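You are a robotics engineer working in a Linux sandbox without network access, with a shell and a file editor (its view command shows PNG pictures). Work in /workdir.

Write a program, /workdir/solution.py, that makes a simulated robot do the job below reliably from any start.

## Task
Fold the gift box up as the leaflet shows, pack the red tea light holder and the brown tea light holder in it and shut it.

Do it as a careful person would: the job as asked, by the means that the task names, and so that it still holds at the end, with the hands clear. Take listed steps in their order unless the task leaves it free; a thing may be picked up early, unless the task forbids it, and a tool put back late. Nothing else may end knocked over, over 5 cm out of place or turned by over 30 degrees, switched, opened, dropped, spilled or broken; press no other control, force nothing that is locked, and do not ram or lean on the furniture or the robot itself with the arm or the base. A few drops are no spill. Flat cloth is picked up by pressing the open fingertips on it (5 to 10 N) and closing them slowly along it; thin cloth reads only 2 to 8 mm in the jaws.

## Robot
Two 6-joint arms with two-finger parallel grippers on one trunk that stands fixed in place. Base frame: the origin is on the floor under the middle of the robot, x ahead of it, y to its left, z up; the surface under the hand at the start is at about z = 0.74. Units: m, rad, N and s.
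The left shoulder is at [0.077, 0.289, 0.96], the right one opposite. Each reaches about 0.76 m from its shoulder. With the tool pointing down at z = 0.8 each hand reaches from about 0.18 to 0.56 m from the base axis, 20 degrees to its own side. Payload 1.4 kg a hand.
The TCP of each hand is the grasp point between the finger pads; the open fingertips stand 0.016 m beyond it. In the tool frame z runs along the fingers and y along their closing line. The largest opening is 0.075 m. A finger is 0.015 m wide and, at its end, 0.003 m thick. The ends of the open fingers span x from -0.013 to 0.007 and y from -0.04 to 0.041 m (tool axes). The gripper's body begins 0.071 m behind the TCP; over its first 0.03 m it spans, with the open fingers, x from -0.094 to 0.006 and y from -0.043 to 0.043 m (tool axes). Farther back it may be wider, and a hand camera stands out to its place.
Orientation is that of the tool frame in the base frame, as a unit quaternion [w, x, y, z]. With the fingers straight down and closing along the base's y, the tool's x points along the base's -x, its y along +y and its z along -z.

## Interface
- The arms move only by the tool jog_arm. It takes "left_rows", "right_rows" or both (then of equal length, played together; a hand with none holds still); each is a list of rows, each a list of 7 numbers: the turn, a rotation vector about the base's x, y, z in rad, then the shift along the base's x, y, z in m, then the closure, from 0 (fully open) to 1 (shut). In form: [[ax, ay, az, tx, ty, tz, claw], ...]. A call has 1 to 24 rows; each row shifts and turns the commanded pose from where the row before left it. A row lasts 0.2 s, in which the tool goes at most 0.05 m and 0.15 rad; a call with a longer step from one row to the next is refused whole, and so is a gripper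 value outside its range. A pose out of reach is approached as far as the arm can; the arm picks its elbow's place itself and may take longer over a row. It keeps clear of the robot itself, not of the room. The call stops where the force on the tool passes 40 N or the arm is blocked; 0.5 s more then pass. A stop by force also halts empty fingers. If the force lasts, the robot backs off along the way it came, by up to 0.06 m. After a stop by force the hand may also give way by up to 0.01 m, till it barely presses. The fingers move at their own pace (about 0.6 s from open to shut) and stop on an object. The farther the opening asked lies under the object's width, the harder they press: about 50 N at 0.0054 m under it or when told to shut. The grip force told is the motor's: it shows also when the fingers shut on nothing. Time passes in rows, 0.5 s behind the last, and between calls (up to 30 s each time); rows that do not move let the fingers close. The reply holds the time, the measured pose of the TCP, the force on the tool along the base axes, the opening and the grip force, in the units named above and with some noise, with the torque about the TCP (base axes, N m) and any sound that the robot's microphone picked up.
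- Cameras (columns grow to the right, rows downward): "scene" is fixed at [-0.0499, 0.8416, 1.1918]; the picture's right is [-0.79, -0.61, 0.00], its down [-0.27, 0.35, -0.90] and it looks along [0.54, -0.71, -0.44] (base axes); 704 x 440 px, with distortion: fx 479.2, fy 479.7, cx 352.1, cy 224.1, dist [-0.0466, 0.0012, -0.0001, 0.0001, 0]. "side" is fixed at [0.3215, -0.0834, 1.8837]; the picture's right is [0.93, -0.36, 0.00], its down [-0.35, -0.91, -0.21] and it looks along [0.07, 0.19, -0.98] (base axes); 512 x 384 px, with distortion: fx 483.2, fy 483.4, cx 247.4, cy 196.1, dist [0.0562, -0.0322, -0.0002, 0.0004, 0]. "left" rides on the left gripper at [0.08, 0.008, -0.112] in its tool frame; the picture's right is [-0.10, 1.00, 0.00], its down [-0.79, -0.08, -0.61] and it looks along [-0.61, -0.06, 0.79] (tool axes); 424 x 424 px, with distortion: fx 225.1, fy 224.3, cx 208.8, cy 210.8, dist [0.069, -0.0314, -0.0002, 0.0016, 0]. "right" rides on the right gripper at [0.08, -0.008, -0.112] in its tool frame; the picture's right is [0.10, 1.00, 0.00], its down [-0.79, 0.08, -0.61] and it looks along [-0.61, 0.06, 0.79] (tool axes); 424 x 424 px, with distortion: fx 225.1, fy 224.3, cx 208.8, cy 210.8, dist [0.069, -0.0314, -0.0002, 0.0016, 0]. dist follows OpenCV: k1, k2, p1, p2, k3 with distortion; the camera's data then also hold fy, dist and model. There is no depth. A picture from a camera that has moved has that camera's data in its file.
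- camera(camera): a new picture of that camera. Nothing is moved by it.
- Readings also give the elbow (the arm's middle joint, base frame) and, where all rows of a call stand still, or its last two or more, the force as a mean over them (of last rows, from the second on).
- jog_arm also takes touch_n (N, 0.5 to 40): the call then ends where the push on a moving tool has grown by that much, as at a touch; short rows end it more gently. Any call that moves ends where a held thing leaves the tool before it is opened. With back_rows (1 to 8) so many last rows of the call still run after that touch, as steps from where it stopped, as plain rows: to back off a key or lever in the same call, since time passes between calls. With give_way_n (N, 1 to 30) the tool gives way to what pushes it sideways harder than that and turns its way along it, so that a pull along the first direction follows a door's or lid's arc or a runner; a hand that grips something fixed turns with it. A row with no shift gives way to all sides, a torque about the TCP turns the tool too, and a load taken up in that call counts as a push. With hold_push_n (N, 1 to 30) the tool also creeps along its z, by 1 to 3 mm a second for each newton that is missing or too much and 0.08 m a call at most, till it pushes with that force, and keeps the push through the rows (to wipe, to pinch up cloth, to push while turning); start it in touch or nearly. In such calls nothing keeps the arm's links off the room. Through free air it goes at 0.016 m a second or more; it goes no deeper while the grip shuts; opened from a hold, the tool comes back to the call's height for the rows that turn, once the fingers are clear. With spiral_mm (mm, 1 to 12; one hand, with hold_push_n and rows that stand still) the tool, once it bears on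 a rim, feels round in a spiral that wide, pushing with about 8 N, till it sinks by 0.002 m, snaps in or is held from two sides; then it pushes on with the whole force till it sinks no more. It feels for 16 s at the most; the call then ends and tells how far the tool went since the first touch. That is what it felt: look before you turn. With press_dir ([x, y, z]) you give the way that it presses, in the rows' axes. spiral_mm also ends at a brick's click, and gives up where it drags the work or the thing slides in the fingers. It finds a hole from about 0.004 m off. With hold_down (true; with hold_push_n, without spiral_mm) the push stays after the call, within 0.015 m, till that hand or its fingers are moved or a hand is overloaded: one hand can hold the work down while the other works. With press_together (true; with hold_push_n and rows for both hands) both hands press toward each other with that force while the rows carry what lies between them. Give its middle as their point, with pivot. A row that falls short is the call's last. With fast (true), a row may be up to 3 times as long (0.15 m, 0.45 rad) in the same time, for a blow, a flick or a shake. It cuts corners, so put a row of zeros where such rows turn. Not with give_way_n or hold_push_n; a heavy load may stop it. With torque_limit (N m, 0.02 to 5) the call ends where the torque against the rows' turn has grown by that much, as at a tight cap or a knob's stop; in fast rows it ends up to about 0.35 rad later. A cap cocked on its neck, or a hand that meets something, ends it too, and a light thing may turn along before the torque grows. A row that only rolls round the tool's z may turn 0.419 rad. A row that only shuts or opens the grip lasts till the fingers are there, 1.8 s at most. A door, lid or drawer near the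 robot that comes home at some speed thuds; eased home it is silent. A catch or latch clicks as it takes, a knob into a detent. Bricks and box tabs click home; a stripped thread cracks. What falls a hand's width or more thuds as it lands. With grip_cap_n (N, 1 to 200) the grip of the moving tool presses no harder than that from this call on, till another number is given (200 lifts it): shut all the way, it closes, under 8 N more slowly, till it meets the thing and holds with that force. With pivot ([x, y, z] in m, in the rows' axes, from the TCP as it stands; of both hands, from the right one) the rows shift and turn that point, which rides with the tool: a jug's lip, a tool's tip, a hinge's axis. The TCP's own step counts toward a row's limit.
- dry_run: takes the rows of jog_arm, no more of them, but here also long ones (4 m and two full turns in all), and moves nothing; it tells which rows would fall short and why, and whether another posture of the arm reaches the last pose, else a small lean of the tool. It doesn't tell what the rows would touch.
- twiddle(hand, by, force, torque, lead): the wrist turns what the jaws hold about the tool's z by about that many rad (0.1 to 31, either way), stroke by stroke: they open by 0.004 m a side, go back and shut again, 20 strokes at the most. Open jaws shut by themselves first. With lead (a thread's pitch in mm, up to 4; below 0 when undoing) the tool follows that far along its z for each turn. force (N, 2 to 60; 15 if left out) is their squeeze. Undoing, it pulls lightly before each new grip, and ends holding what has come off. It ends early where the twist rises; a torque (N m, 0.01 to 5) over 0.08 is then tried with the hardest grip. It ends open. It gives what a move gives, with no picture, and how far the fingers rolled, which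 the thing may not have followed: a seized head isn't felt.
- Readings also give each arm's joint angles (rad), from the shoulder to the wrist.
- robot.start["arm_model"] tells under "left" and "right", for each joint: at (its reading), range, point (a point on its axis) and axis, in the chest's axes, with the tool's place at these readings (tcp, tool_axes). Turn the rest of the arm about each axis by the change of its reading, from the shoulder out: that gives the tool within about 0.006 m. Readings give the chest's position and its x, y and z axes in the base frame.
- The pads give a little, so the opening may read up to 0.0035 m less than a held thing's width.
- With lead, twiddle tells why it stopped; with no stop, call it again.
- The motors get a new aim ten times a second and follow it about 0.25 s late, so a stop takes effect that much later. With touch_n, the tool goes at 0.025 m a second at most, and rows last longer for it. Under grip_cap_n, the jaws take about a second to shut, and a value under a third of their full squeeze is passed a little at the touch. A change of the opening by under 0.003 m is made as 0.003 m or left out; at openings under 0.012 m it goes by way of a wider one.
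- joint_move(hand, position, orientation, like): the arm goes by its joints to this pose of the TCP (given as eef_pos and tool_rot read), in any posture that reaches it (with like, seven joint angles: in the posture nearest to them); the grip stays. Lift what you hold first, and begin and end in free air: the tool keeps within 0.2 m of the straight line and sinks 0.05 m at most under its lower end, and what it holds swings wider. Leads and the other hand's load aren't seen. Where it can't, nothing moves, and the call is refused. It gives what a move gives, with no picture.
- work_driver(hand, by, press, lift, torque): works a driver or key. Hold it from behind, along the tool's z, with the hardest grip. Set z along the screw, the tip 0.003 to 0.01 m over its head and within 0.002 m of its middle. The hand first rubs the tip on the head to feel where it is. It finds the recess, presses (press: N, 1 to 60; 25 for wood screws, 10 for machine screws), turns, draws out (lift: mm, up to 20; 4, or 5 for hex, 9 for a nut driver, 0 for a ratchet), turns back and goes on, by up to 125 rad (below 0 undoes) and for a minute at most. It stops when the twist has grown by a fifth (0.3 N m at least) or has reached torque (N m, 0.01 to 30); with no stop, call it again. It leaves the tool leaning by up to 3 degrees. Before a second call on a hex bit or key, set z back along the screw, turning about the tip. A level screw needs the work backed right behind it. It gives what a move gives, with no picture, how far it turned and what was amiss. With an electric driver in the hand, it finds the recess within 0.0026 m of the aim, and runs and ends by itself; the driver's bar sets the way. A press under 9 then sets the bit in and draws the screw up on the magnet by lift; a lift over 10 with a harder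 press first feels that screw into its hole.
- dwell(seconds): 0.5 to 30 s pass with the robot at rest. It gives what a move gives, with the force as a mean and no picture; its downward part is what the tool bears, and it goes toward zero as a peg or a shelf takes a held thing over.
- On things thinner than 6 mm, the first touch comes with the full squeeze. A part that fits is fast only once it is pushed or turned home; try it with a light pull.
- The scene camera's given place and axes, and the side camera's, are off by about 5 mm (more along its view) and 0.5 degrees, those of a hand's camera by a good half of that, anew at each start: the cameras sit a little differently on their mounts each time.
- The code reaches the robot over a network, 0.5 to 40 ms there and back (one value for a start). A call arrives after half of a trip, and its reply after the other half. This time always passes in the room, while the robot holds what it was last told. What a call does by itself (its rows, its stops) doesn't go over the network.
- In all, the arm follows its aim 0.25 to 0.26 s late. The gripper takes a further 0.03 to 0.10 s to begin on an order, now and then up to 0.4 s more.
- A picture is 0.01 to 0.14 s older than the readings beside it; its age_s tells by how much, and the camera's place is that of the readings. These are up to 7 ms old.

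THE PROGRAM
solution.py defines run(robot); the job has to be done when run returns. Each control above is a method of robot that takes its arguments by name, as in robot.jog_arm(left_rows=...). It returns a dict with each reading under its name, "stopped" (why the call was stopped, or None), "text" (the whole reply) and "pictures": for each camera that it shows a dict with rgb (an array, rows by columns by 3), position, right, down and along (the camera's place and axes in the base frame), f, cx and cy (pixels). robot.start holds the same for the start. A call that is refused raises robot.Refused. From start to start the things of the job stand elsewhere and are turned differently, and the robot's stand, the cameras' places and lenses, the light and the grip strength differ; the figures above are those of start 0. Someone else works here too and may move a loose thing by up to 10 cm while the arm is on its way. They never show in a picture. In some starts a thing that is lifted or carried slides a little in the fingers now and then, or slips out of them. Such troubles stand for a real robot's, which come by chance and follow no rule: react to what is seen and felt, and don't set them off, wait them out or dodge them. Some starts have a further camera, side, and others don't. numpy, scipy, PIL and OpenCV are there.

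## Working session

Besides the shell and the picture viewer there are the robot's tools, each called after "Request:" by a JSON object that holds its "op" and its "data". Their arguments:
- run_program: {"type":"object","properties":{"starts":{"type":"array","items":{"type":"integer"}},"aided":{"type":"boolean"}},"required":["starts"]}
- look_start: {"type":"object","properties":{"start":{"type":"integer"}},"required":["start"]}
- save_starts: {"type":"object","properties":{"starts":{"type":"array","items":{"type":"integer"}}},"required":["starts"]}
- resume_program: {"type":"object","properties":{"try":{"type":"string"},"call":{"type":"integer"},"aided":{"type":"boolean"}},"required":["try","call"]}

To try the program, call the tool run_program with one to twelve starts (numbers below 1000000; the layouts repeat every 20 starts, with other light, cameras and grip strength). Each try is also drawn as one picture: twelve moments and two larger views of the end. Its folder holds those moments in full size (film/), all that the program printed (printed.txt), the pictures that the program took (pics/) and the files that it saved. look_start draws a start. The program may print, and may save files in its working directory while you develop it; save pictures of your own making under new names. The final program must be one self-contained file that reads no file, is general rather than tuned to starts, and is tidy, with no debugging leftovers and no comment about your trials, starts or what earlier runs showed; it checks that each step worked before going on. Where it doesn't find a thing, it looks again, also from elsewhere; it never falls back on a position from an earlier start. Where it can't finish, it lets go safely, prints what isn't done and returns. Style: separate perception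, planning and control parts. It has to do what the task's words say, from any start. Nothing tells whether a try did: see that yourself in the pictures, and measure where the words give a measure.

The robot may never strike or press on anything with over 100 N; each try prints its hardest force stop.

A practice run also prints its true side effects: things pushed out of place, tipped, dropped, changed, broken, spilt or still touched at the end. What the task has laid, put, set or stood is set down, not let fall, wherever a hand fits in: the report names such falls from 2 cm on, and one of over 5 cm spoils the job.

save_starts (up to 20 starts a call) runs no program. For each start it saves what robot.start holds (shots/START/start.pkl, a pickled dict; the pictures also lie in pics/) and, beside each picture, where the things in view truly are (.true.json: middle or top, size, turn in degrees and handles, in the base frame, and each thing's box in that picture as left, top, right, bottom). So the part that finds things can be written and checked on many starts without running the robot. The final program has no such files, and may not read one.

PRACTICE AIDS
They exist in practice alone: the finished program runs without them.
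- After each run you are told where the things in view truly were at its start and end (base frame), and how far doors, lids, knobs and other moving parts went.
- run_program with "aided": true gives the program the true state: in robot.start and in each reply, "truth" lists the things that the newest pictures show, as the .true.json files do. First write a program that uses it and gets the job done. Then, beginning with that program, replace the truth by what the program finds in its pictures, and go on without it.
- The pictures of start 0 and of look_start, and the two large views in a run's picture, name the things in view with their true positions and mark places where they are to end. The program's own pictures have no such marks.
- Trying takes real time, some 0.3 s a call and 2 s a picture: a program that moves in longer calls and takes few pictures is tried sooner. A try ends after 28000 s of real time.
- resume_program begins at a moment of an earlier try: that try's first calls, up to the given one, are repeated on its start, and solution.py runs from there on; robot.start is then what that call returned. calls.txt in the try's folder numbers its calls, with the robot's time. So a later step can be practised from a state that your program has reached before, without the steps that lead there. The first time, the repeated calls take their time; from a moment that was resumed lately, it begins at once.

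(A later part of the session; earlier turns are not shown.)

Request:
{"op": "run_program", "data": {"starts": [40,43,44,48,50,54,56,57,58,59], "aided": true}}

```text
start 40: the program ran to its end; ended at 1845 s after 770 calls; force stops 0; side effects: none; picture: runs/087_start40/film.png
truly, at the start (base frame, m): gift box middle [0.386, 0.145, 0.741], turned 23.0 degrees; tea light holder middle [0.436, -0.12, 0.749], turned 142.0 degrees; gift box inside top [0.385, 0.147, 0.743], turned 23.0 degrees; tea light holder middle [0.593, -0.068, 0.749], turned -109.0 degrees; gift box left side middle [0.284, 0.101, 0.741], turned to 0.0 degrees (shut 90.0, open 0.0); gift box left back ear middle [0.243, 0.198, 0.741], turned to 0.0 degrees (shut 90.0, open 0.0); gift box back wall middle [0.344, 0.242, 0.741], turned to -0.0 degrees (shut 90.0, open 0.0); gift box left front ear middle [0.326, 0.003, 0.741], turned to -0.0 degrees (shut 90.0, open 0.0); gift box front wall middle [0.427, 0.048, 0.741], turned to -0.0 degrees (shut 90.0, open 0.0); gift box wall top middle [0.438, 0.023, 0.741], turned to -0.0 degrees (shut 90.0, open 0.0); mill collar middle [0.355, -0.338, 0.748], turned -90.0 degrees; gift box right side middle [0.487, 0.189, 0.741], turned to 0.0 degrees (shut 90.0, open 0.0); gift box left lid wing middle [0.211, 0.298, 0.741], turned to 0.0 degrees (shut 90.0, open 0.0); gift box inner wall middle [0.449, -0.002, 0.741], turned to 0.0 degrees (shut 90.0, open 0.0); gift box lid middle [0.304, 0.335, 0.741], turned to -0.0 degrees (shut 90.0, open 0.0); gift box right back ear middle [0.445, 0.285, 0.741], turned to 0.0 degrees (shut 90.0, open 0.0)
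truly, at the end (base frame, m): gift box middle [0.271, 0.117, 0.741], turned -1.0 degrees; tea light holder middle [0.436, -0.12, 0.749], turned 142.0 degrees; gift box inside top [0.271, 0.119, 0.743], turned -1.0 degrees; tea light holder middle [0.593, -0.068, 0.749], turned -109.0 degrees; gift box left back ear middle [0.211, 0.199, 0.766], turned to 83.0 degrees (shut 90.0, open 0.0); gift box right back ear middle [0.332, 0.198, 0.767], turned to 83.1 degrees (shut 90.0, open 0.0); gift box inner wall middle [0.27, 0.03, 0.791], turned to 66.3 degrees (shut 90.0, open 0.0); gift box left side middle [0.183, 0.118, 0.766], turned to 87.8 degrees (shut 90.0, open 0.0); gift box right side middle [0.358, 0.116, 0.766], turned to 87.6 degrees (shut 90.0, open 0.0); gift box back wall middle [0.272, 0.223, 0.742], turned to 0.0 degrees (shut 90.0, open 0.0); gift box wall top middle [0.27, 0.007, 0.783], turned to 49.3 degrees (shut 90.0, open 0.0); gift box left front ear middle [0.212, 0.037, 0.767], turned to 85.7 degrees (shut 90.0, open 0.0); gift box right front ear middle [0.328, 0.036, 0.767], turned to 85.5 degrees (shut 90.0, open 0.0); gift box front wall middle [0.27, 0.021, 0.761], turned to 51.9 degrees (shut 90.0, open 0.0); mill collar middle [0.355, -0.338, 0.748], turned -90.0 degrees; gift box lid middle [0.273, 0.323, 0.742], turned to -0.0 degrees (shut 90.0, open 0.0)
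truly, parts that move: gift box left side turns from 90 (shut) to 0 (open) degrees: 0 at the start, 0 to 146.7 on the way, 87.8 at the end; gift box left back ear turns from 90 (shut) to 0 (open) degrees: 0 at the start, -28 to 140.4 on the way, 83 at the end; gift box back wall turns from 90 (shut) to 0 (open) degrees: -0 at the start, -0.5 to 0.5 on the way, 0 at the end; gift box left front ear turns from 90 (shut) to 0 (open) degrees: -0 at the start, -28 to 140.1 on the way, 85.7 at the end; gift box front wall turns from 90 (shut) to 0 (open) degrees: -0 at the start, -0.1 to 90.7 on the way, 51.9 at the end; gift box wall top turns from 90 (shut) to 0 (open) degrees: -0 at the start, -0.1 to 89.6 on the way, 49.3 at the end; gift box right side turns from 90 (shut) to 0 (open) degrees: 0 at the start, 0 to 146.4 on the way, 87.6 at the end; gift box left lid wing turns from 90 (shut) to 0 (open) degrees: 0 at the start, 0 to 0.2 on the way, 0.1 at the end

start 43: the program ran to its end; ended at 2212 s after 857 calls; force stops 0; side effects: none; picture: runs/087_start43/film.png
truly, at the start (base frame, m): gift box middle [0.308, -0.083, 0.741], turned -3.0 degrees; tea light holder middle [0.494, -0.187, 0.749], turned -13.0 degrees; gift box inside top [0.308, -0.081, 0.743], turned -3.0 degrees; tea light holder middle [0.284, -0.315, 0.749], turned 104.0 degrees; gift box back wall middle [0.314, 0.023, 0.741], turned to -0.0 degrees (shut 90.0, open 0.0); maple band middle [0.275, -0.393, 0.746], turned -90.0 degrees; gift box inner wall middle [0.298, -0.242, 0.741], turned to 0.0 degrees (shut 90.0, open 0.0); gift box left back ear middle [0.204, 0.029, 0.741], turned to 0.0 degrees (shut 90.0, open 0.0); gift box left side middle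 [0.197, -0.076, 0.741], turned to 0.0 degrees (shut 90.0, open 0.0); mill head middle [0.385, -0.393, 0.759], turned -90.0 degrees; gift box wall top middle [0.3, -0.215, 0.741], turned to -0.0 degrees (shut 90.0, open 0.0); gift box front wall middle [0.301, -0.188, 0.741], turned to -0.0 degrees (shut 90.0, open 0.0); gift box right back ear middle [0.424, 0.016, 0.741], turned to 0.0 degrees (shut 90.0, open 0.0); gift box lid middle [0.32, 0.123, 0.741], turned to 0.0 degrees (shut 90.0, open 0.0); gift box right side middle [0.418, -0.089, 0.741], turned to 0.0 degrees (shut 90.0, open 0.0); gift box left lid wing middle [0.22, 0.133, 0.741], turned to 0.0 degrees (shut 90.0, open 0.0)
truly, at the end (base frame, m): gift box middle [0.389, -0.011, 0.741], turned -3.0 degrees; tea light holder middle [0.346, -0.008, 0.752], turned 32.0 degrees; gift box inside top [0.39, -0.009, 0.743], turned -3.0 degrees; tea light holder middle [0.419, -0.011, 0.752], turned -152.0 degrees; gift box lid middle [0.39, -0.004, 0.786], turned to 94.8 degrees (shut 90.0, open 0.0); gift box left lid wing middle [0.308, -0.002, 0.768], turned to 91.9 degrees (shut 90.0, open 0.0); gift box wall top middle [0.386, -0.089, 0.789], turned to 93.7 degrees (shut 90.0, open 0.0); gift box left side middle [0.303, -0.007, 0.766], turned to 89.6 degrees (shut 90.0, open 0.0); gift box left back ear middle [0.334, 0.07, 0.766], turned to 89.4 degrees (shut 90.0, open 0.0); gift box back wall middle [0.393, 0.071, 0.766], turned to 87.6 degrees (shut 90.0, open 0.0); gift box lid flap middle [0.386, -0.081, 0.764], turned to 84.9 degrees (shut 90.0, open 0.0); gift box inner wall middle [0.386, -0.086, 0.765], turned to 85.4 degrees (shut 90.0, open 0.0); gift box left front ear middle [0.328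, -0.087, 0.766], turned to 89.6 degrees (shut 90.0, open 0.0); gift box front wall middle [0.385, -0.093, 0.766], turned to 89.4 degrees (shut 90.0, open 0.0); gift box right side middle [0.476, -0.015, 0.766], turned to 89.6 degrees (shut 90.0, open 0.0); gift box right front ear middle [0.443, -0.092, 0.766], turned to 89.6 degrees (shut 90.0, open 0.0)
truly, parts that move: gift box back wall turns from 90 (shut) to 0 (open) degrees: -0 at the start, -0.5 to 90.5 on the way, 87.6 at the end; gift box inner wall turns from 90 (shut) to 0 (open) degrees: 0 at the start, 0 to 110.7 on the way, 85.4 at the end; gift box left back ear turns from 90 (shut) to 0 (open) degrees: 0 at the start, -31.6 to 139.5 on the way, 89.4 at the end; gift box left side turns from 90 (shut) to 0 (open) degrees: 0 at the start, 0 to 147.5 on the way, 89.6 at the end; gift box wall top turns from 90 (shut) to 0 (open) degrees: -0 at the start, -0 to 97 on the way, 93.7 at the end; gift box front wall turns from 90 (shut) to 0 (open) degrees: -0 at the start, -0.2 to 90.6 on the way, 89.4 at the end; gift box right back ear turns from 90 (shut) to 0 (open) degrees: 0 at the start, -43.9 to 139.9 on the way, 89.4 at the end; gift box lid turns from 90 (shut) to 0 (open) degrees: 0 at the start, -0.3 to 94.8 on the way, 94.8 at the end

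start 44: the program ran to its end; ended at 2236 s after 859 calls; force stops 0; side effects: none; picture: runs/087_start44/film.png
truly, at the start (base frame, m): gift box middle [0.27, 0.182, 0.741], turned 11.0 degrees; tea light holder middle [0.357, -0.089, 0.749], turned -14.0 degrees; gift box inside top [0.27, 0.184, 0.743], turned 11.0 degrees; tea light holder middle [0.524, -0.117, 0.749], turned 139.0 degrees; mill collar middle [0.255, -0.338, 0.748], turned -90.0 degrees; mill knob middle [0.355, -0.338, 0.75], turned -90.0 degrees; gift box leaflet middle [0.532, 0.202, 0.887], turned -90.0 degrees; mill foot middle [0.405, -0.458, 0.827], turned -90.0 degrees; gift box right side middle [0.379, 0.203, 0.741], turned to 0.0 degrees (shut 90.0, open 0.0); gift box right back ear middle [0.36, 0.306, 0.741], turned to 0.0 degrees (shut 90.0, open 0.0); pepper mill leaflet middle [0.533, -0.458, 0.887], turned -90.0 degrees; gift box back wall middle [0.251, 0.286, 0.741], turned to -0.0 degrees (shut 90.0, open 0.0); mill head middle [0.335, -0.243, 0.759], turned -90.0 degrees; gift box right front ear middle [0.399, 0.097, 0.741], turned to -0.0 degrees (shut 90.0, open 0.0); gift box front wall middle [0.29, 0.078, 0.741], turned to -0.0 degrees (shut 90.0, open 0.0); maple band middle [0.225, -0.243, 0.746], turned -90.0 degrees
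truly, at the end (base frame, m): gift box middle [0.299, 0.118, 0.741], turned 2.0 degrees; tea light holder middle [0.433, -0.223, 0.749], turned -180.0 degrees; gift box inside top [0.299, 0.119, 0.743], turned 2.0 degrees; tea light holder middle [0.524, -0.117, 0.749], turned 139.0 degrees; gift box left back ear middle [0.236, 0.198, 0.767], turned to 82.4 degrees (shut 90.0, open 0.0); mill foot middle [0.405, -0.458, 0.827], turned -90.0 degrees; gift box right back ear middle [0.357, 0.201, 0.767], turned to 83.5 degrees (shut 90.0, open 0.0); gift box inner wall middle [0.301, 0.031, 0.79], turned to 65.4 degrees (shut 90.0, open 0.0); gift box left side middle [0.211, 0.115, 0.766], turned to 87.2 degrees (shut 90.0, open 0.0); gift box right side middle [0.387, 0.12, 0.766], turned to 87.2 degrees (shut 90.0, open 0.0); mill collar middle [0.255, -0.338, 0.748], turned -90.0 degrees; mill barrel middle [0.39, -0.663, 0.775], turned -90.0 degrees; gift box back wall middle [0.296, 0.223, 0.742], turned to 0.0 degrees (shut 90.0, open 0.0); gift box wall top middle [0.302, 0.007, 0.783], turned to 51.8 degrees (shut 90.0, open 0.0); gift box left front ear middle [0.243, 0.035, 0.767], turned to 85.2 degrees (shut 90.0, open 0.0); gift box right front ear middle [0.36, 0.039, 0.767], turned to 85.1 degrees (shut 90.0, open 0.0)
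truly, parts that move: gift box right side turns from 90 (shut) to 0 (open) degrees: 0 at the start, 0 to 145.6 on the way, 87.2 at the end; gift box right back ear turns from 90 (shut) to 0 (open) degrees: 0 at the start, -26.5 to 141 on the way, 83.5 at the end; gift box back wall turns from 90 (shut) to 0 (open) degrees: -0 at the start, -0.4 to 0.6 on the way, 0 at the end; gift box right front ear turns from 90 (shut) to 0 (open) degrees: -0 at the start, -26.5 to 139.5 on the way, 85.1 at the end; gift box front wall turns from 90 (shut) to 0 (open) degrees: -0 at the start, -0.2 to 90.8 on the way, 51.9 at the end; gift box wall top turns from 90 (shut) to 0 (open) degrees: -0 at the start, -0 to 90.7 on the way, 51.8 at the end; gift box left side turns from 90 (shut) to 0 (open) degrees: 0 at the start, 0 to 145.7 on the way, 87.2 at the end; gift box inner wall turns from 90 (shut) to 0 (open) degrees: 0 at the start, 0 to 112 on the way, 65.4 at the end

start 48: the program ran to its end; ended at 2903 s after 1141 calls; force stops 0; side effects: none; picture: runs/087_start48/film.png
truly, at the start (base frame, m): gift box middle [0.249, 0.188, 0.741], turned -7.0 degrees; tea light holder middle [0.288, -0.094, 0.749], turned 89.0 degrees; gift box inside top [0.25, 0.19, 0.743], turned -7.0 degrees; tea light holder middle [0.373, 0.003, 0.749], turned 103.0 degrees; gift box inner wall middle [0.23, 0.029, 0.741], turned to 0.0 degrees (shut 90.0, open 0.0); gift box wall top middle [0.233, 0.056, 0.741], turned to -0.0 degrees (shut 90.0, open 0.0); gift box front wall middle [0.237, 0.083, 0.741], turned to -0.0 degrees (shut 90.0, open 0.0); gift box right front ear middle [0.346, 0.068, 0.741], turned to -0.0 degrees (shut 90.0, open 0.0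); mill head middle [0.335, -0.193, 0.759], turned -90.0 degrees; maple band middle [0.225, -0.193, 0.746], turned -90.0 degrees; gift box back wall middle [0.262, 0.293, 0.741], turned to -0.0 degrees (shut 90.0, open 0.0); gift box leaflet middle [0.531, 0.255, 0.887], turned -91.0 degrees; gift box right back ear middle [0.372, 0.279, 0.741], turned to 0.0 degrees (shut 90.0, open 0.0); gift box right side middle [0.359, 0.175, 0.741], turned to 0.0 degrees (shut 90.0, open 0.0); gift box lid middle [0.274, 0.393, 0.741], turned to 0.0 degrees (shut 90.0, open 0.0); gift box right lid wing middle [0.374, 0.384, 0.741], turned to 0.0 degrees (shut 90.0, open 0.0)
truly, at the end (base frame, m): gift box middle [0.36, 0.087, 0.741], turned 1.0 degrees; tea light holder middle [0.321, 0.086, 0.752], turned 119.0 degrees; gift box inside top [0.36, 0.088, 0.743], turned 1.0 degrees; tea light holder middle [0.401, 0.086, 0.752], turned 94.0 degrees; gift box lid middle [0.36, 0.092, 0.788], turned to 91.3 degrees (shut 90.0, open 0.0); gift box left lid wing middle [0.279, 0.088, 0.769], turned to 92.8 degrees (shut 90.0, open 0.0); gift box left side middle [0.273, 0.086, 0.766], turned to 89.3 degrees (shut 90.0, open 0.0); gift box wall top middle [0.361, 0.008, 0.79], turned to 89.9 degrees (shut 90.0, open 0.0); gift box left back ear middle [0.299, 0.164, 0.766], turned to 89.7 degrees (shut 90.0, open 0.0); gift box lid flap middle [0.361, 0.015, 0.766], turned to 89.0 degrees (shut 90.0, open 0.0); gift box inner wall middle [0.361, 0.012, 0.766], turned to 89.2 degrees (shut 90.0, open 0.0); gift box back wall middle [0.359, 0.168, 0.766], turned to 90.2 degrees (shut 90.0, open 0.0); gift box front wall middle [0.361, 0.005, 0.766], turned to 89.4 degrees (shut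 90.0, open 0.0); gift box right lid wing middle [0.439, 0.09, 0.769], turned to 97.7 degrees (shut 90.0, open 0.0); gift box right front ear middle [0.418, 0.009, 0.766], turned to 89.6 degrees (shut 90.0, open 0.0); gift box right back ear middle [0.419, 0.166, 0.766], turned to 89.7 degrees (shut 90.0, open 0.0)
truly, parts that move: gift box inner wall turns from 90 (shut) to 0 (open) degrees: 0 at the start, -0.3 to 109.5 on the way, 89.2 at the end; gift box wall top turns from 90 (shut) to 0 (open) degrees: -0 at the start, -0.1 to 96.9 on the way, 89.9 at the end; gift box front wall turns from 90 (shut) to 0 (open) degrees: -0 at the start, -0.2 to 90.6 on the way, 89.4 at the end; gift box right front ear turns from 90 (shut) to 0 (open) degrees: -0 at the start, -51.9 to 139.8 on the way, 89.6 at the end; gift box back wall turns from 90 (shut) to 0 (open) degrees: -0 at the start, -0.5 to 90.5 on the way, 90.2 at the end; gift box right back ear turns from 90 (shut) to 0 (open) degrees: 0 at the start, -51.9 to 140.3 on the way, 89.7 at the end; gift box right side turns from 90 (shut) to 0 (open) degrees: 0 at the start, 0 to 152.6 on the way, 89.3 at the end; gift box lid turns from 90 (shut) to 0 (open) degrees: 0 at the start, -0.3 to 91.3 on the way, 91.3 at the end

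start 50: the program ran to its end; ended at 1996 s after 786 calls; force stops 0; side effects: none; picture: runs/087_start50/film.png
truly, at the start (base frame, m): gift box middle [0.28, 0.261, 0.741], turned 2.0 degrees; tea light holder middle [0.249, -0.044, 0.749], turned -63.0 degrees; gift box inside top [0.28, 0.263, 0.743], turned 2.0 degrees; tea light holder middle [0.464, -0.034, 0.749], turned 18.0 degrees; mill foot middle [0.405, -0.408, 0.827], turned -90.0 degrees; mill knob middle [0.355, -0.288, 0.75], turned -90.0 degrees; mill collar middle [0.255, -0.288, 0.748], turned -90.0 degrees; pepper mill leaflet middle [0.533, -0.408, 0.887], turned -90.0 degrees; mill head middle [0.335, -0.193, 0.759], turned -90.0 degrees; gift box back wall middle [0.277, 0.367, 0.741], turned to -0.0 degrees (shut 90.0, open 0.0); gift box left side middle [0.169, 0.258, 0.741], turned to 0.0 degrees (shut 90.0, open 0.0); gift box right side middle [0.391, 0.264, 0.741], turned to 0.0 degrees (shut 90.0, open 0.0); maple band middle [0.225, -0.193, 0.746], turned -90.0 degrees; gift box left back ear middle [0.167, 0.363, 0.741], turned to 0.0 degrees (shut 90.0, open 0.0); gift box front wall middle [0.283, 0.155, 0.741], turned to -0.0 degrees (shut 90.0, open 0.0); gift box right back ear middle [0.388, 0.369, 0.741], turned to 0.0 degrees (shut 90.0, open 0.0)
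truly, at the end (base frame, m): gift box middle [0.316, 0.14, 0.741], turned 0.0 degrees; tea light holder middle [0.333, -0.35, 0.749], turned 86.0 degrees; gift box inside top [0.316, 0.141, 0.743], turned 0.0 degrees; tea light holder middle [0.404, -0.251, 0.749], turned -26.0 degrees; gift box left back ear middle [0.255, 0.221, 0.766], turned to 82.7 degrees (shut 90.0, open 0.0); gift box right back ear middle [0.376, 0.221, 0.766], turned to 83.0 degrees (shut 90.0, open 0.0); gift box wall top middle [0.317, 0.061, 0.791], turned to 72.2 degrees (shut 90.0, open 0.0); gift box left side middle [0.229, 0.139, 0.766], turned to 88.4 degrees (shut 90.0, open 0.0); mill barrel middle [0.39, -0.613, 0.775], turned -90.0 degrees; gift box right side middle [0.403, 0.14, 0.766], turned to 88.4 degrees (shut 90.0, open 0.0); gift box back wall middle [0.315, 0.245, 0.742], turned to 0.1 degrees (shut 90.0, open 0.0); gift box inner wall middle [0.317, 0.065, 0.768], turned to 106.6 degrees (shut 90.0, open 0.0); gift box front wall middle [0.317, 0.058, 0.766], turned to 89.7 degrees (shut 90.0, open 0.0); gift box left front ear middle [0.259, 0.061, 0.766], turned to 89.6 degrees (shut 90.0, open 0.0); gift box leaflet middle [0.533, 0.252, 0.887], turned -90.0 degrees; gift box right front ear middle [0.375, 0.062, 0.766], turned to 89.6 degrees (shut 90.0, open 0.0)
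truly, parts that move: gift box back wall turns from 90 (shut) to 0 (open) degrees: -0 at the start, -0.5 to 0.7 on the way, 0.1 at the end; gift box left side turns from 90 (shut) to 0 (open) degrees: 0 at the start, 0 to 143.9 on the way, 88.4 at the end; gift box right side turns from 90 (shut) to 0 (open) degrees: 0 at the start, 0 to 146.6 on the way, 88.4 at the end; gift box left back ear turns from 90 (shut) to 0 (open) degrees: 0 at the start, -21.8 to 139.8 on the way, 82.7 at the end; gift box front wall turns from 90 (shut) to 0 (open) degrees: -0 at the start, -0.2 to 90.8 on the way, 89.7 at the end; gift box right back ear turns from 90 (shut) to 0 (open) degrees: 0 at the start, -28 to 140.3 on the way, 83 at the end; gift box wall top turns from 90 (shut) to 0 (open) degrees: -0 at the start, -0 to 90.7 on the way, 72.2 at the end; gift box left front ear turns from 90 (shut) to 0 (open) degrees: -0 at the start, -21.8 to 139.8 on the way, 89.6 at the end

start 54: the program ran to its end; ended at 1932 s after 816 calls; force stops 0; side effects: none; picture: runs/087_start54/film.png
truly, at the start (base frame, m): gift box middle [0.378, 0.092, 0.741], turned -14.0 degrees; tea light holder middle [0.598, -0.157, 0.749], turned -108.0 degrees; gift box inside top [0.378, 0.093, 0.743], turned -14.0 degrees; tea light holder middle [0.385, -0.173, 0.749], turned -91.0 degrees; maple band middle [0.325, -0.293, 0.746], turned -90.0 degrees; gift box inner wall middle [0.34, -0.064, 0.741], turned to 0.0 degrees (shut 90.0, open 0.0); mill head middle [0.435, -0.293, 0.759], turned -90.0 degrees; gift box left side middle [0.27, 0.118, 0.741], turned to 0.0 degrees (shut 90.0, open 0.0); gift box wall top middle [0.346, -0.038, 0.741], turned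 to -0.0 degrees (shut 90.0, open 0.0); gift box left back ear middle [0.295, 0.22, 0.741], turned to 0.0 degrees (shut 90.0, open 0.0); gift box front wall middle [0.353, -0.011, 0.741], turned to -0.0 degrees (shut 90.0, open 0.0); gift box back wall middle [0.403, 0.195, 0.741], turned to -0.0 degrees (shut 90.0, open 0.0); gift box right front ear middle [0.46, -0.039, 0.741], turned to -0.0 degrees (shut 90.0, open 0.0); gift box left front ear middle [0.245, 0.013, 0.741], turned to -0.0 degrees (shut 90.0, open 0.0); mill collar middle [0.355, -0.388, 0.748], turned -90.0 degrees; gift box right side middle [0.485, 0.066, 0.741], turned to 0.0 degrees (shut 90.0, open 0.0)
truly, at the end (base frame, m): gift box middle [0.331, 0.135, 0.741], turned -3.0 degrees; tea light holder middle [0.598, -0.157, 0.749], turned -108.0 degrees; gift box inside top [0.331, 0.137, 0.743], turned -3.0 degrees; tea light holder middle [0.385, -0.173, 0.749], turned -91.0 degrees; gift box inner wall middle [0.327, 0.049, 0.79], turned to 64.9 degrees (shut 90.0, open 0.0); gift box wall top middle [0.326, 0.025, 0.783], turned to 52.5 degrees (shut 90.0, open 0.0); gift box front wall middle [0.327, 0.039, 0.761], turned to 52.2 degrees (shut 90.0, open 0.0); gift box left front ear middle [0.269, 0.057, 0.767], turned to 85.6 degrees (shut 90.0, open 0.0); gift box right front ear middle [0.385, 0.052, 0.766], turned to 86.1 degrees (shut 90.0, open 0.0); gift box left side middle [0.244, 0.139, 0.766], turned to 87.7 degrees (shut 90.0, open 0.0); gift box right side middle [0.418, 0.131, 0.766], turned to 88.4 degrees (shut 90.0, open 0.0); gift box left back ear middle [0.274, 0.219, 0.767], turned to 82.3 degrees (shut 90.0, open 0.0); gift box right back ear middle [0.395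, 0.214, 0.766], turned to 83.2 degrees (shut 90.0, open 0.0); gift box back wall middle [0.336, 0.241, 0.741], turned to -0.0 degrees (shut 90.0, open 0.0); gift box lid middle [0.34, 0.341, 0.741], turned to -0.0 degrees (shut 90.0, open 0.0); gift box left lid wing middle [0.24, 0.348, 0.742], turned to 0.1 degrees (shut 90.0, open 0.0)
truly, parts that move: gift box inner wall turns from 90 (shut) to 0 (open) degrees: 0 at the start, 0 to 112.8 on the way, 64.9 at the end; gift box left side turns from 90 (shut) to 0 (open) degrees: 0 at the start, 0 to 146.3 on the way, 87.7 at the end; gift box wall top turns from 90 (shut) to 0 (open) degrees: -0 at the start, -0.1 to 96.9 on the way, 52.5 at the end; gift box left back ear turns from 90 (shut) to 0 (open) degrees: 0 at the start, -27.9 to 139.2 on the way, 82.3 at the end; gift box front wall turns from 90 (shut) to 0 (open) degrees: -0 at the start, -0.1 to 90.6 on the way, 52.2 at the end; gift box back wall turns from 90 (shut) to 0 (open) degrees: -0 at the start, -0.4 to 0.5 on the way, -0 at the end; gift box right front ear turns from 90 (shut) to 0 (open) degrees: -0 at the start, -39 to 139.6 on the way, 86.1 at the end; gift box left front ear turns from 90 (shut) to 0 (open) degrees: -0 at the start, -27.9 to 139.6 on the way, 85.6 at the end

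start 56: the program ran to its end; ended at 1764 s after 757 calls; force stops 0; side effects: none; picture: runs/087_start56/film.png
truly, at the start (base frame, m): gift box middle [0.411, -0.018, 0.741], turned 19.0 degrees; tea light holder middle [0.388, -0.309, 0.749], turned 144.0 degrees; gift box inside top [0.41, -0.017, 0.743], turned 19.0 degrees; tea light holder middle [0.286, -0.263, 0.749], turned 14.0 degrees; pyramid post middle [0.39, 0.442, 0.8], turned -90.0 degrees; turned tree middle [0.295, 0.477, 0.765], turned -90.0 degrees; pyramid post middle [0.39, 0.502, 0.8], turned -90.0 degrees; gift box lid flap middle [0.314, 0.268, 0.741], turned to 0.0 degrees (shut 90.0, open 0.0); turned tree middle [0.295, 0.537, 0.765], turned -90.0 degrees; pyramid post middle [0.39, 0.562, 0.8], turned -90.0 degrees; maple band middle [0.325, -0.393, 0.746], turned -90.0 degrees; gift box lid middle [0.345, 0.177, 0.741], turned to 0.0 degrees (shut 90.0, open 0.0); gift box left front ear middle [0.341, -0.155, 0.741], turned to -0.0 degrees (shut 90.0, open 0.0); gift box right lid wing middle [0.439, 0.212, 0.741], turned to 0.0 degrees (shut 90.0, open 0.0); turned tree middle [0.295, 0.597, 0.765], turned -90.0 degrees; top cross middle [0.492, 0.492, 0.745], turned -90.0 degrees
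truly, at the end (base frame, m): gift box middle [0.325, 0.032, 0.741], turned 17.0 degrees; tea light holder middle [0.388, -0.309, 0.749], turned 144.0 degrees; gift box inside top [0.324, 0.034, 0.743], turned 17.0 degrees; tea light holder middle [0.286, -0.263, 0.749], turned 14.0 degrees; gift box right back ear middle [0.359, 0.128, 0.766], turned to 82.9 degrees (shut 90.0, open 0.0); gift box inner wall middle [0.35, -0.051, 0.791], turned to 66.2 degrees (shut 90.0, open 0.0); gift box left back ear middle [0.243, 0.093, 0.766], turned to 82.4 degrees (shut 90.0, open 0.0); mill collar middle [0.355, -0.488, 0.748], turned -90.0 degrees; gift box right side middle [0.408, 0.057, 0.766], turned to 88.4 degrees (shut 90.0, open 0.0); gift box left side middle [0.241, 0.007, 0.766], turned to 87.8 degrees (shut 90.0, open 0.0); gift box wall top middle [0.357, -0.073, 0.783], turned to 48.8 degrees (shut 90.0, open 0.0); gift box back wall middle [0.295, 0.134, 0.742], turned to 0.0 degrees (shut 90.0, open 0.0); gift box right front ear middle [0.404, -0.028, 0.766], turned to 86.2 degrees (shut 90.0, open 0.0); maple band middle [0.325, -0.393, 0.746], turned -90.0 degrees; gift box left front ear middle [0.292, -0.061, 0.767], turned to 85.7 degrees (shut 90.0, open 0.0); gift box front wall middle [0.353, -0.06, 0.761], turned to 52.1 degrees (shut 90.0, open 0.0)
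truly, parts that move: gift box lid flap turns from 90 (shut) to 0 (open) degrees: 0 at the start, 0 to 0 on the way, 0 at the end; gift box lid turns from 90 (shut) to 0 (open) degrees: 0 at the start, -0.6 to 0.2 on the way, -0 at the end; gift box left front ear turns from 90 (shut) to 0 (open) degrees: -0 at the start, -27.9 to 139.9 on the way, 85.7 at the end; gift box right lid wing turns from 90 (shut) to 0 (open) degrees: 0 at the start, 0 to 0.1 on the way, 0.1 at the end; gift box left side turns from 90 (shut) to 0 (open) degrees: 0 at the start, 0 to 146.5 on the way, 87.8 at the end; gift box left lid wing turns from 90 (shut) to 0 (open) degrees: 0 at the start, 0 to 0.1 on the way, 0 at the end; gift box left back ear turns from 90 (shut) to 0 (open) degrees: 0 at the start, -27.9 to 139.5 on the way, 82.4 at the end; gift box back wall turns from 90 (shut) to 0 (open) degrees: -0 at the start, -0.2 to 0.6 on the way, 0 at the end

start 57: the program ran to its end; ended at 2203 s after 878 calls; force stops 0; side effects: none; picture: runs/087_start57/film.png
truly, at the start (base frame, m): gift box middle [0.377, -0.007, 0.741], turned 18.0 degrees; tea light holder middle [0.337, -0.318, 0.749], turned 89.0 degrees; gift box inside top [0.377, -0.005, 0.743], turned 18.0 degrees; tea light holder middle [0.532, -0.251, 0.749], turned -24.0 degrees; mill head middle [0.435, -0.393, 0.759], turned -90.0 degrees; maple band middle [0.325, -0.393, 0.746], turned -90.0 degrees; gift box left back ear middle [0.24, 0.06, 0.741], turned to 0.0 degrees (shut 90.0, open 0.0); gift box inner wall middle [0.426, -0.159, 0.741], turned to 0.0 degrees (shut 90.0, open 0.0); gift box back wall middle [0.345, 0.094, 0.741], turned to -0.0 degrees (shut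 90.0, open 0.0); gift box left side middle [0.272, -0.041, 0.741], turned to 0.0 degrees (shut 90.0, open 0.0); mill collar middle [0.355, -0.488, 0.748], turned -90.0 degrees; gift box wall top middle [0.418, -0.134, 0.741], turned to -0.0 degrees (shut 90.0, open 0.0); gift box left front ear middle [0.305, -0.143, 0.741], turned to -0.0 degrees (shut 90.0, open 0.0); mill knob middle [0.455, -0.488, 0.75], turned -90.0 degrees; gift box left lid wing middle [0.218, 0.162, 0.741], turned to 0.0 degrees (shut 90.0, open 0.0); gift box front wall middle [0.41, -0.108, 0.741], turned to -0.0 degrees (shut 90.0, open 0.0)
truly, at the end (base frame, m): gift box middle [0.43, -0.008, 0.741], turned -1.0 degrees; tea light holder middle [0.393, -0.008, 0.752], turned 12.0 degrees; gift box inside top [0.43, -0.007, 0.743], turned -1.0 degrees; tea light holder middle [0.462, -0.004, 0.752], turned -146.0 degrees; gift box left back ear middle [0.371, 0.071, 0.766], turned to 89.5 degrees (shut 90.0, open 0.0); gift box lid middle [0.43, -0.002, 0.789], turned to 91.4 degrees (shut 90.0, open 0.0); gift box back wall middle [0.431, 0.074, 0.766], turned to 88.8 degrees (shut 90.0, open 0.0); gift box left lid wing middle [0.349, -0.004, 0.771], turned to 93.8 degrees (shut 90.0, open 0.0); gift box left side middle [0.343, -0.007, 0.766], turned to 89.2 degrees (shut 90.0, open 0.0); gift box right back ear middle [0.491, 0.069, 0.766], turned to 89.5 degrees (shut 90.0, open 0.0); turned tree middle [0.295, 0.537, 0.765], turned -90.0 degrees; turned tree middle [0.295, 0.477, 0.765], turned -90.0 degrees; gift box wall top middle [0.429, -0.087, 0.79], turned to 86.6 degrees (shut 90.0, open 0.0); turned tree middle [0.295, 0.597, 0.765], turned -90.0 degrees; pyramid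 post middle [0.39, 0.502, 0.8], turned -90.0 degrees; pyramid post middle [0.39, 0.562, 0.8], turned -90.0 degrees
truly, parts that move: gift box left back ear turns from 90 (shut) to 0 (open) degrees: 0 at the start, -27.9 to 139.1 on the way, 89.5 at the end; gift box inner wall turns from 90 (shut) to 0 (open) degrees: 0 at the start, 0 to 110.8 on the way, 92.5 at the end; gift box back wall turns from 90 (shut) to 0 (open) degrees: -0 at the start, -0.4 to 90.5 on the way, 88.8 at the end; gift box left side turns from 90 (shut) to 0 (open) degrees: 0 at the start, 0 to 146.4 on the way, 89.2 at the end; gift box wall top turns from 90 (shut) to 0 (open) degrees: -0 at the start, -0.1 to 92.7 on the way, 86.6 at the end; gift box left front ear turns from 90 (shut) to 0 (open) degrees: -0 at the start, -27.9 to 139.8 on the way, 89.6 at the end; gift box left lid wing turns from 90 (shut) to 0 (open) degrees: 0 at the start, 0 to 156.6 on the way, 93.8 at the end; gift box front wall turns from 90 (shut) to 0 (open) degrees: -0 at the start, -0.2 to 90.6 on the way, 89.4 at the end

start 58: the program ran to its end; ended at 1952 s after 791 calls; force stops 0; side effects: none; picture: runs/087_start58/film.png
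truly, at the start (base frame, m): gift box middle [0.334, 0.097, 0.741], turned 33.0 degrees; tea light holder middle [0.339, -0.146, 0.749], turned -133.0 degrees; gift box inside top [0.334, 0.098, 0.743], turned 33.0 degrees; tea light holder middle [0.245, -0.201, 0.749], turned -9.0 degrees; gift box back wall middle [0.278, 0.186, 0.741], turned to -0.0 degrees (shut 90.0, open 0.0); gift box left side middle [0.241, 0.037, 0.741], turned to 0.0 degrees (shut 90.0, open 0.0); gift box right side middle [0.428, 0.156, 0.741], turned to 0.0 degrees (shut 90.0, open 0.0); gift box front wall middle [0.391, 0.007, 0.741], turned to -0.0 degrees (shut 90.0, open 0.0); gift box left back ear middle [0.185, 0.126, 0.741], turned to 0.0 degrees (shut 90.0, open 0.0); gift box right back ear middle [0.371, 0.245, 0.741], turned to 0.0 degrees (shut 90.0, open 0.0); gift box wall top middle [0.406, -0.016, 0.741], turned to -0.0 degrees (shut 90.0, open 0.0); gift box left front ear middle [0.299, -0.053, 0.741], turned to -0.0 degrees (shut 90.0, open 0.0); gift box right front ear middle [0.485, 0.066, 0.741], turned to -0.0 degrees (shut 90.0, open 0.0); gift box inner wall middle [0.421, -0.038, 0.741], turned to -0.0 degrees (shut 90.0, open 0.0); gift box lid middle [0.224, 0.271, 0.741], turned to -0.0 degrees (shut 90.0, open 0.0); gift box leaflet middle [0.584, 0.111, 0.887], turned -90.0 degrees
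truly, at the end (base frame, m): gift box middle [0.306, 0.131, 0.741], turned 13.0 degrees; tea light holder middle [0.339, -0.146, 0.749], turned -133.0 degrees; gift box inside top [0.306, 0.132, 0.743], turned 13.0 degrees; tea light holder middle [0.245, -0.201, 0.749], turned -9.0 degrees; mill collar middle [0.305, -0.438, 0.748], turned -90.0 degrees; gift box left back ear middle [0.228, 0.196, 0.767], turned to 82.8 degrees (shut 90.0, open 0.0); gift box right back ear middle [0.345, 0.224, 0.765], turned to 82.5 degrees (shut 90.0, open 0.0); gift box inner wall middle [0.327, 0.045, 0.791], turned to 83.1 degrees (shut 90.0, open 0.0); gift box right side middle [0.39, 0.151, 0.766], turned to 91.7 degrees (shut 90.0, open 0.0); gift box left side middle [0.221, 0.111, 0.766], turned to 86.6 degrees (shut 90.0, open 0.0); gift box back wall middle [0.282, 0.234, 0.742], turned to 0.0 degrees (shut 90.0, open 0.0); mill knob middle [0.405, -0.438, 0.75], turned -90.0 degrees; maple band middle [0.275, -0.343, 0.746], turned -90.0 degrees; gift box wall top middle [0.332, 0.022, 0.783], turned to 33.4 degrees (shut 90.0, open 0.0); gift box left front ear middle [0.268, 0.038, 0.767], turned to 84.7 degrees (shut 90.0, open 0.0); gift box right front ear middle [0.38, 0.067, 0.765], turned to 88.5 degrees (shut 90.0, open 0.0)
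truly, parts that move: gift box back wall turns from 90 (shut) to 0 (open) degrees: -0 at the start, -0.6 to 0.9 on the way, 0 at the end; gift box left side turns from 90 (shut) to 0 (open) degrees: 0 at the start, 0 to 144.1 on the way, 86.6 at the end; gift box right side turns from 90 (shut) to 0 (open) degrees: 0 at the start, 0 to 153.7 on the way, 91.7 at the end; gift box front wall turns from 90 (shut) to 0 (open) degrees: -0 at the start, -0.1 to 90.6 on the way, 51.9 at the end; gift box left back ear turns from 90 (shut) to 0 (open) degrees: 0 at the start, -22.5 to 140.2 on the way, 82.8 at the end; gift box right back ear turns from 90 (shut) to 0 (open) degrees: 0 at the start, -55.9 to 139.6 on the way, 82.5 at the end; gift box wall top turns from 90 (shut) to 0 (open) degrees: -0 at the start, -0.1 to 59.5 on the way, 33.4 at the end; gift box left front ear turns from 90 (shut) to 0 (open) degrees: -0 at the start, -22.5 to 139.6 on the way, 84.7 at the end

start 59: the program ran to its end; ended at 2613 s after 1035 calls; force stops 0; side effects: none; picture: runs/087_start59/film.png
truly, at the start (base frame, m): gift box middle [0.346, 0.027, 0.741], turned 5.0 degrees; tea light holder middle [0.383, -0.224, 0.749], turned 58.0 degrees; gift box inside top [0.346, 0.028, 0.743], turned 5.0 degrees; tea light holder middle [0.497, -0.266, 0.749], turned 178.0 degrees; gift box left side middle [0.236, 0.018, 0.741], turned to 0.0 degrees (shut 90.0, open 0.0); maple band middle [0.275, -0.343, 0.746], turned -90.0 degrees; mill head middle [0.385, -0.343, 0.759], turned -90.0 degrees; gift box left back ear middle [0.228, 0.122, 0.741], turned to 0.0 degrees (shut 90.0, open 0.0); gift box left front ear middle [0.245, -0.089, 0.741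], turned to -0.0 degrees (shut 90.0, open 0.0); gift box back wall middle [0.338, 0.132, 0.741], turned to -0.0 degrees (shut 90.0, open 0.0); gift box front wall middle [0.355, -0.079, 0.741], turned to -0.0 degrees (shut 90.0, open 0.0); gift box inner wall middle [0.359, -0.133, 0.741], turned to 0.0 degrees (shut 90.0, open 0.0); mill collar middle [0.305, -0.438, 0.748], turned -90.0 degrees; gift box wall top middle [0.357, -0.106, 0.741], turned to -0.0 degrees (shut 90.0, open 0.0); gift box right side middle [0.456, 0.036, 0.741], turned to 0.0 degrees (shut 90.0, open 0.0); mill knob middle [0.405, -0.438, 0.75], turned -90.0 degrees
truly, at the end (base frame, m): gift box middle [0.341, -0.018, 0.741], turned -12.0 degrees; tea light holder middle [0.302, -0.011, 0.752], turned 104.0 degrees; gift box inside top [0.341, -0.016, 0.743], turned -12.0 degrees; tea light holder middle [0.374, -0.023, 0.752], turned -108.0 degrees; gift box lid middle [0.342, -0.013, 0.788], turned to 90.5 degrees (shut 90.0, open 0.0); gift box wall top middle [0.325, -0.094, 0.79], turned to 82.8 degrees (shut 90.0, open 0.0); gift box left lid wing middle [0.262, 0.001, 0.77], turned to 94.0 degrees (shut 90.0, open 0.0); gift box left side middle [0.256, 0.0, 0.766], turned to 89.2 degrees (shut 90.0, open 0.0); gift box left front ear middle [0.269, -0.083, 0.766], turned to 89.6 degrees (shut 90.0, open 0.0); gift box lid flap middle [0.326, -0.087, 0.768], turned to 89.8 degrees (shut 90.0, open 0.0); gift box inner wall middle [0.326, -0.091, 0.767], turned to 96.3 degrees (shut 90.0, open 0.0); gift box front wall middle [0.324, -0.098, 0.766], turned to 89.4 degrees (shut 90.0, open 0.0); gift box left back ear middle [0.298, 0.071, 0.766], turned to 89.8 degrees (shut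 90.0, open 0.0); gift box right front ear middle [0.381, -0.106, 0.766], turned to 89.6 degrees (shut 90.0, open 0.0); gift box back wall middle [0.358, 0.062, 0.766], turned to 90.3 degrees (shut 90.0, open 0.0); gift box right side middle [0.426, -0.035, 0.766], turned to 89.2 degrees (shut 90.0, open 0.0)
truly, parts that move: gift box left side turns from 90 (shut) to 0 (open) degrees: 0 at the start, 0 to 145.2 on the way, 89.2 at the end; gift box left back ear turns from 90 (shut) to 0 (open) degrees: 0 at the start, -25.4 to 140.2 on the way, 89.8 at the end; gift box left front ear turns from 90 (shut) to 0 (open) degrees: -0 at the start, -25.4 to 140.9 on the way, 89.6 at the end; gift box back wall turns from 90 (shut) to 0 (open) degrees: -0 at the start, -0.7 to 90.5 on the way, 90.3 at the end; gift box front wall turns from 90 (shut) to 0 (open) degrees: -0 at the start, -0.1 to 90.6 on the way, 89.4 at the end; gift box inner wall turns from 90 (shut) to 0 (open) degrees: 0 at the start, 0 to 111.5 on the way, 96.3 at the end; gift box wall top turns from 90 (shut) to 0 (open) degrees: -0 at the start, -0.1 to 93.8 on the way, 82.8 at the end; gift box right side turns from 90 (shut) to 0 (open) degrees: 0 at the start, 0 to 148.4 on the way, 89.2 at the end
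```

```bash
cd /workdir; for n in 40 43 44 48 50 54 56 57 58 59; do echo "## $n $(grep -E 'MARK E4' runs/087_start$n/out.txt | cut -d' ' -f1,7-16 | sed -E 's/ [LR][BF][0-9]+//g; s/\(.*//')"; tools/f 087_start$n | awk '/swept/{s=$0} /raised/{if(s!="")print "S",s; s=""; r=$0} / fold /{f=$0} /squeezed/{if(f!=""){print "R",r; print "F",f; n++}; f=""} /rocked/{if(n==1)print "K",$0} /pressed/{print "P",$0; exit} /look/{if(n==1)exit}' | sed -E 's/ [LR]F?[0-9]+//g; s/ [0-9]+ (swept|raised [0-9.]+|fold|rocked|pressed) \| [lr]//; s/\[ */[/g; s/  +/ /g; s/\.[0-9]?//g; s/ g[0-9]+ \|//; s/ \[\(.*heard.*/ CLICK/' | awk '/^K/{k++; if(k>1){printf " %s", $(NF-1) $NF; next}} {printf "\n  %s",$0}'; echo; done
```

```text
## 40 369 L88 T8 R88 I8 

  S [1 -56 19] F[0 -6 -4] w29 F88 T86 I70
  R [-0 -80 30] F[0 3 -1] w61 F89 T49 I38
  F [-0 -81 6] F[0 1 -5] w28 F89 T90 I67
  K [-0 -77 7] F[1 2 -9] w9 F90 T72 I108 T74I106 T73I107 T72I108 T72I108 T72I109
## 43 350 I10 L88 T6 R90 

  S [-0 -56 25 ] F[1 -5 -6] w29 I59 T97 F89
  R [-1 -83 31] F[1 4 0] w59 I30 T57 F90
  F [1 -83 7] F[1 4 -7] w29 I58 T97 F90
  K [2 -79 7] F[1 1 -9] w9 I108 T73 F90 F90CLICK
  P [2 -77 53] F[0 0 -1] w0 I85 T94 F89
## 44 454 R87 T10 L87 I5 

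  S [5 -53 18] F[1 -4 -10] w31 F88 T86 I72
  R [0 -82 30] F[0 4 -1] w59 F89 T51 I40
  F [-0 -81 4] F[0 2 -4] w27 F90 T89 I69
  K [-0 -77 4] F[1 2 -9] w9 F90 T73 I107 T71I109 T74I106 T74I107 T71I109 T74I107
## 48 693 I9 T6 R90 L86 

  S [-10 -51 11] F[1 -3 -9] w29 I66 T91 F88
  R [-0 -83 30] F[1 4 1] w60 I36 T56 F89
  F [0 -82 5] F[0 5 -6] w29 I60 T94 F90
  K [0 -78 4] F[1 2 -8] w9 I108 T73 F90 F90CLICK
  P [0 -78 50] F[0 0 1] w0 I88 T91 F89
## 50 391 L86 R88 T9 I5 

  S [5 -51 14] F[0 -4 -4] w29 F88 T91 I65
  R [-0 -81 31] F[0 4 -1] w60 F89 T52 I36
  F [-0 -81 6] F[0 2 -4] w28 F89 T90 I67
  K [-0 -76 6] F[1 2 -11] w9 F90 T71 I109 T72I108 T72I108 T70I110 T70I110 T70I110
## 54 445 I4 L88 T10 R89 

  S [-18 -58 25] F[-1 0 -3] w30 I44 T74 F33
  R [-20 -81 30] F[0 4 -2] w60 I33 T57 F88
  F [-18 -81 11] F[-1 2 -8] w26 I60 T97 F90
  K [-19 -75 14] F[-1 1 -14] w9 I106 T75 F90 T73F90 T73F90 T73F90 T74F90 T72F90
## 56 361 L87 R89 T8 I7 

  S [2 -56 44 ] F[0 -4 -19] w28 F77 T61 I61
  R [0 -82 32] F[1 4 -2] w60 F85 T50 I42
  F [-0 -81 9] F[0 1 -6] w26 F89 T85 I72
  K [-0 -75 11] F[0 1 -12] w9 F90 T72 I108 T72I108 T71I110 T76I105 T76I104 T76I104
## 57 357 I10 L88 T6 R89 

  S [0 -58 23] F[0 -6 -8] w29 I68 T88 F88
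  R [0 -82 31] F[1 4 0] w59 I36 T54 F89
  F [-2 -83 7] F[0 3 -5] w27 I65 T92 F90
  K [-2 -78 8] F[1 1 -10] w9 I108 T72 F90 T73F90 T77F90 T77F90 T77F90 T78F90
## 58 381 L87 R89 I17 

  S [-2 -56 26] F[0 -3 -5] w30 F90 T14 I138
  R [-20 -82 30] F[0 3 0] w59 F86 T5 I83
  F [-21 -79 4] F[0 1 -8] w28 F90 T21 I128
  K [-21 -76 4 ] F[1 1 -9] w9 F91 T59 I121 T59I120 T59I121 T59I120 T59I120 T59I120
## 59 360 L87 I8 T8 R89 

  S [4 -53 13] F[1 -5 -3] w29 F88 I60 T94
  R [-0 -83 30] F[0 5 -1] w58 F90 I35 T54
  F [-0 -85 6] F[-1 6 -7] w28 F90 I62 T94
  K [-1 -81 8] F[1 3 -10] w9 F90 I106 T74 I107T73 I107T73 I107T73 I108T72 I107T73
```

```bash
cd /workdir; for r in 087_start40 087_start43 087_start44 087_start48 087_start50 087_start54 087_start56 087_start57 087_start58 087_start59 069_start30 069_start33 069_start26; do echo "## $r"; awk '/MARK S2/{on=1;next} /MARK T/{exit} on' runs/$r/out.txt | grep -E " top | grip |plan" | sed -E 's/\?//g; s/ [LR][BF]?-?[0-9]+//g; s/length=[0-9.]*, //; s/, press.*//; s/ f[0-9]+ w/ w/; s/\[ */[/g; s/  +/ /g' | cut -c1-90 | tr '\n' ';'; echo; done
```

```text
## 087_start40
214 plan right 0.9 Stroke(flip=-1, pitch=-12, along=0, roll=38;224 grip 13.6 63.5 | r [-4.5 -114.6 1.8] F[1 2 -20] w64 g12 |;225 top 43.6 56.0 | r [-4.9 -118.6 2.5] F[1 4 -20] w57 g6 | T22 I22;
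## 087_start43
202 plan right 0.8 Stroke(flip=-1, pitch=-12, along=-15, roll=38;210 grip 11.7 64.8 | r [-17.6 -117.2 3.6] F[0 2 -22] w65 g14 |;211 top 42.3 54.6 | r [-19. -121.1 5.5] F[1 3 -21] w56 g6 | I26 T19;
## 087_start44
268 plan right 0.9 Stroke(flip=-1, pitch=-12, along=0, roll=38;276 grip 13.7 65.0 | r [-2.4 -115.3 0.3] F[1 2 -20] w65 g16 |;277 top 43.7 56.0 | r [-3.3 -119. -0. ] F[1 5 -18] w56 g6 | T26 I18;
## 087_start48
507 plan right 0.9 Stroke(flip=-1, pitch=-12, along=0, roll=38;515 grip 13.3 63.3 | r [-1.8 -114.8 0.6] F[1 3 -20] w63 g6 |;516 top 43.5 55.7 | r [-2.6 -118. 2.3] F[1 4 -21] w56 g3 | I23 T20;
## 087_start50
245 plan right 0.9 Stroke(flip=-1, pitch=-12, along=0, roll=38;253 grip 11.7 63.2 | r [-2.1 -116.3 1.9] F[1 2 -21] w63 g8 |;254 top 42.4 54.6 | r [-3.5 -120.1 3.4] F[1 4 -20] w56 g6 | T25 I18;
## 087_start54
271 plan left 0.9 Stroke(flip=-1, pitch=-12, along=0, roll=38;280 grip 10.2 65.7 | l [0.5 -119.1 2.5] F[0 2 -21] w66 g5 |;281 top 41.4 53.4 | l [0.6 -119. 1.7] F[-1 4 -19] w57 g8 | I17 T25;
## 087_start56
184 plan right 0.9 Stroke(flip=-1, pitch=-12, along=0, roll=38;192 grip 13.2 70.0 | r [-2.2 -118.3 4.2] F[0 3 -21] w70 g3 |;193 top 43.4 55.7 | r [-2.9 -119.3 6. ] F[0 4 -21] w57 g9 | T23 I20;
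## 087_start57
202 plan right 0.9 Stroke(flip=-1, pitch=-12, along=0, roll=38;210 grip 12.1 65.8 | r [-2.1 -117.3 1.8] F[1 2 -21] w66 g6 |;211 top 42.6 54.8 | r [-1.9 -122.4 3.4] F[1 4 -20] w55 g6 | I25 T19;
## 087_start58
203 plan left 0.8 Stroke(flip=-1, pitch=-12, along=0, roll=38;212 grip 7.6 62.8 | l [0.5 -120.2 4. ] F[0 3 -20] w63 g14 |;229 grip 12.9 64.8 | l [-0.6 -115.9 4.6] F[0 2 -22] w65 g11 | I9;
## 087_start59
216 plan right 0.9 Stroke(flip=-1, pitch=-12, along=0, roll=38;224 grip 13.8 64.6 | r [-1.3 -115. 0.4] F[2 3 -20] w65 g9 |;225 top 43.7 56.1 | r [0.8 -119.4 1.6] F[2 5 -20] w57 g5 | I22 T22;
## 069_start30
213 plan right 0.9 Stroke(flip=-1, pitch=-12, along=0, roll=38;221 grip 12.4 66.0 | r [-3.5 -117.1 1.5] F[1 2 -21] w66 g6 |;222 top 42.8 55.1 | r [-5.1 -119.1 3.2] F[1 4 -20] w56 g8 | T15 I30;
## 069_start33
308 plan right 0.9 Stroke(flip=-1, pitch=-12, along=0, roll=38;316 grip 13.8 66.4 | r [-3.5 -115.8 0.6] F[1 2 -20] w66 g6 |;317 top 43.8 56.2 | r [-4.7 -120.5 0.8] F[1 5 -19] w56 g7 | T18 I27;
## 069_start26
165 plan left 0.9 Stroke(flip=-1, pitch=-12, along=0, roll=38;173 grip 10.7 63.6 | l [1.5 -117.6 3. ] F[0 2 -20] w64 g7 |;189 grip 12.7 64.4 | l [1.2 -115.9 3.3] F[0 2 -20] w64 g10 | T7 I2;
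```

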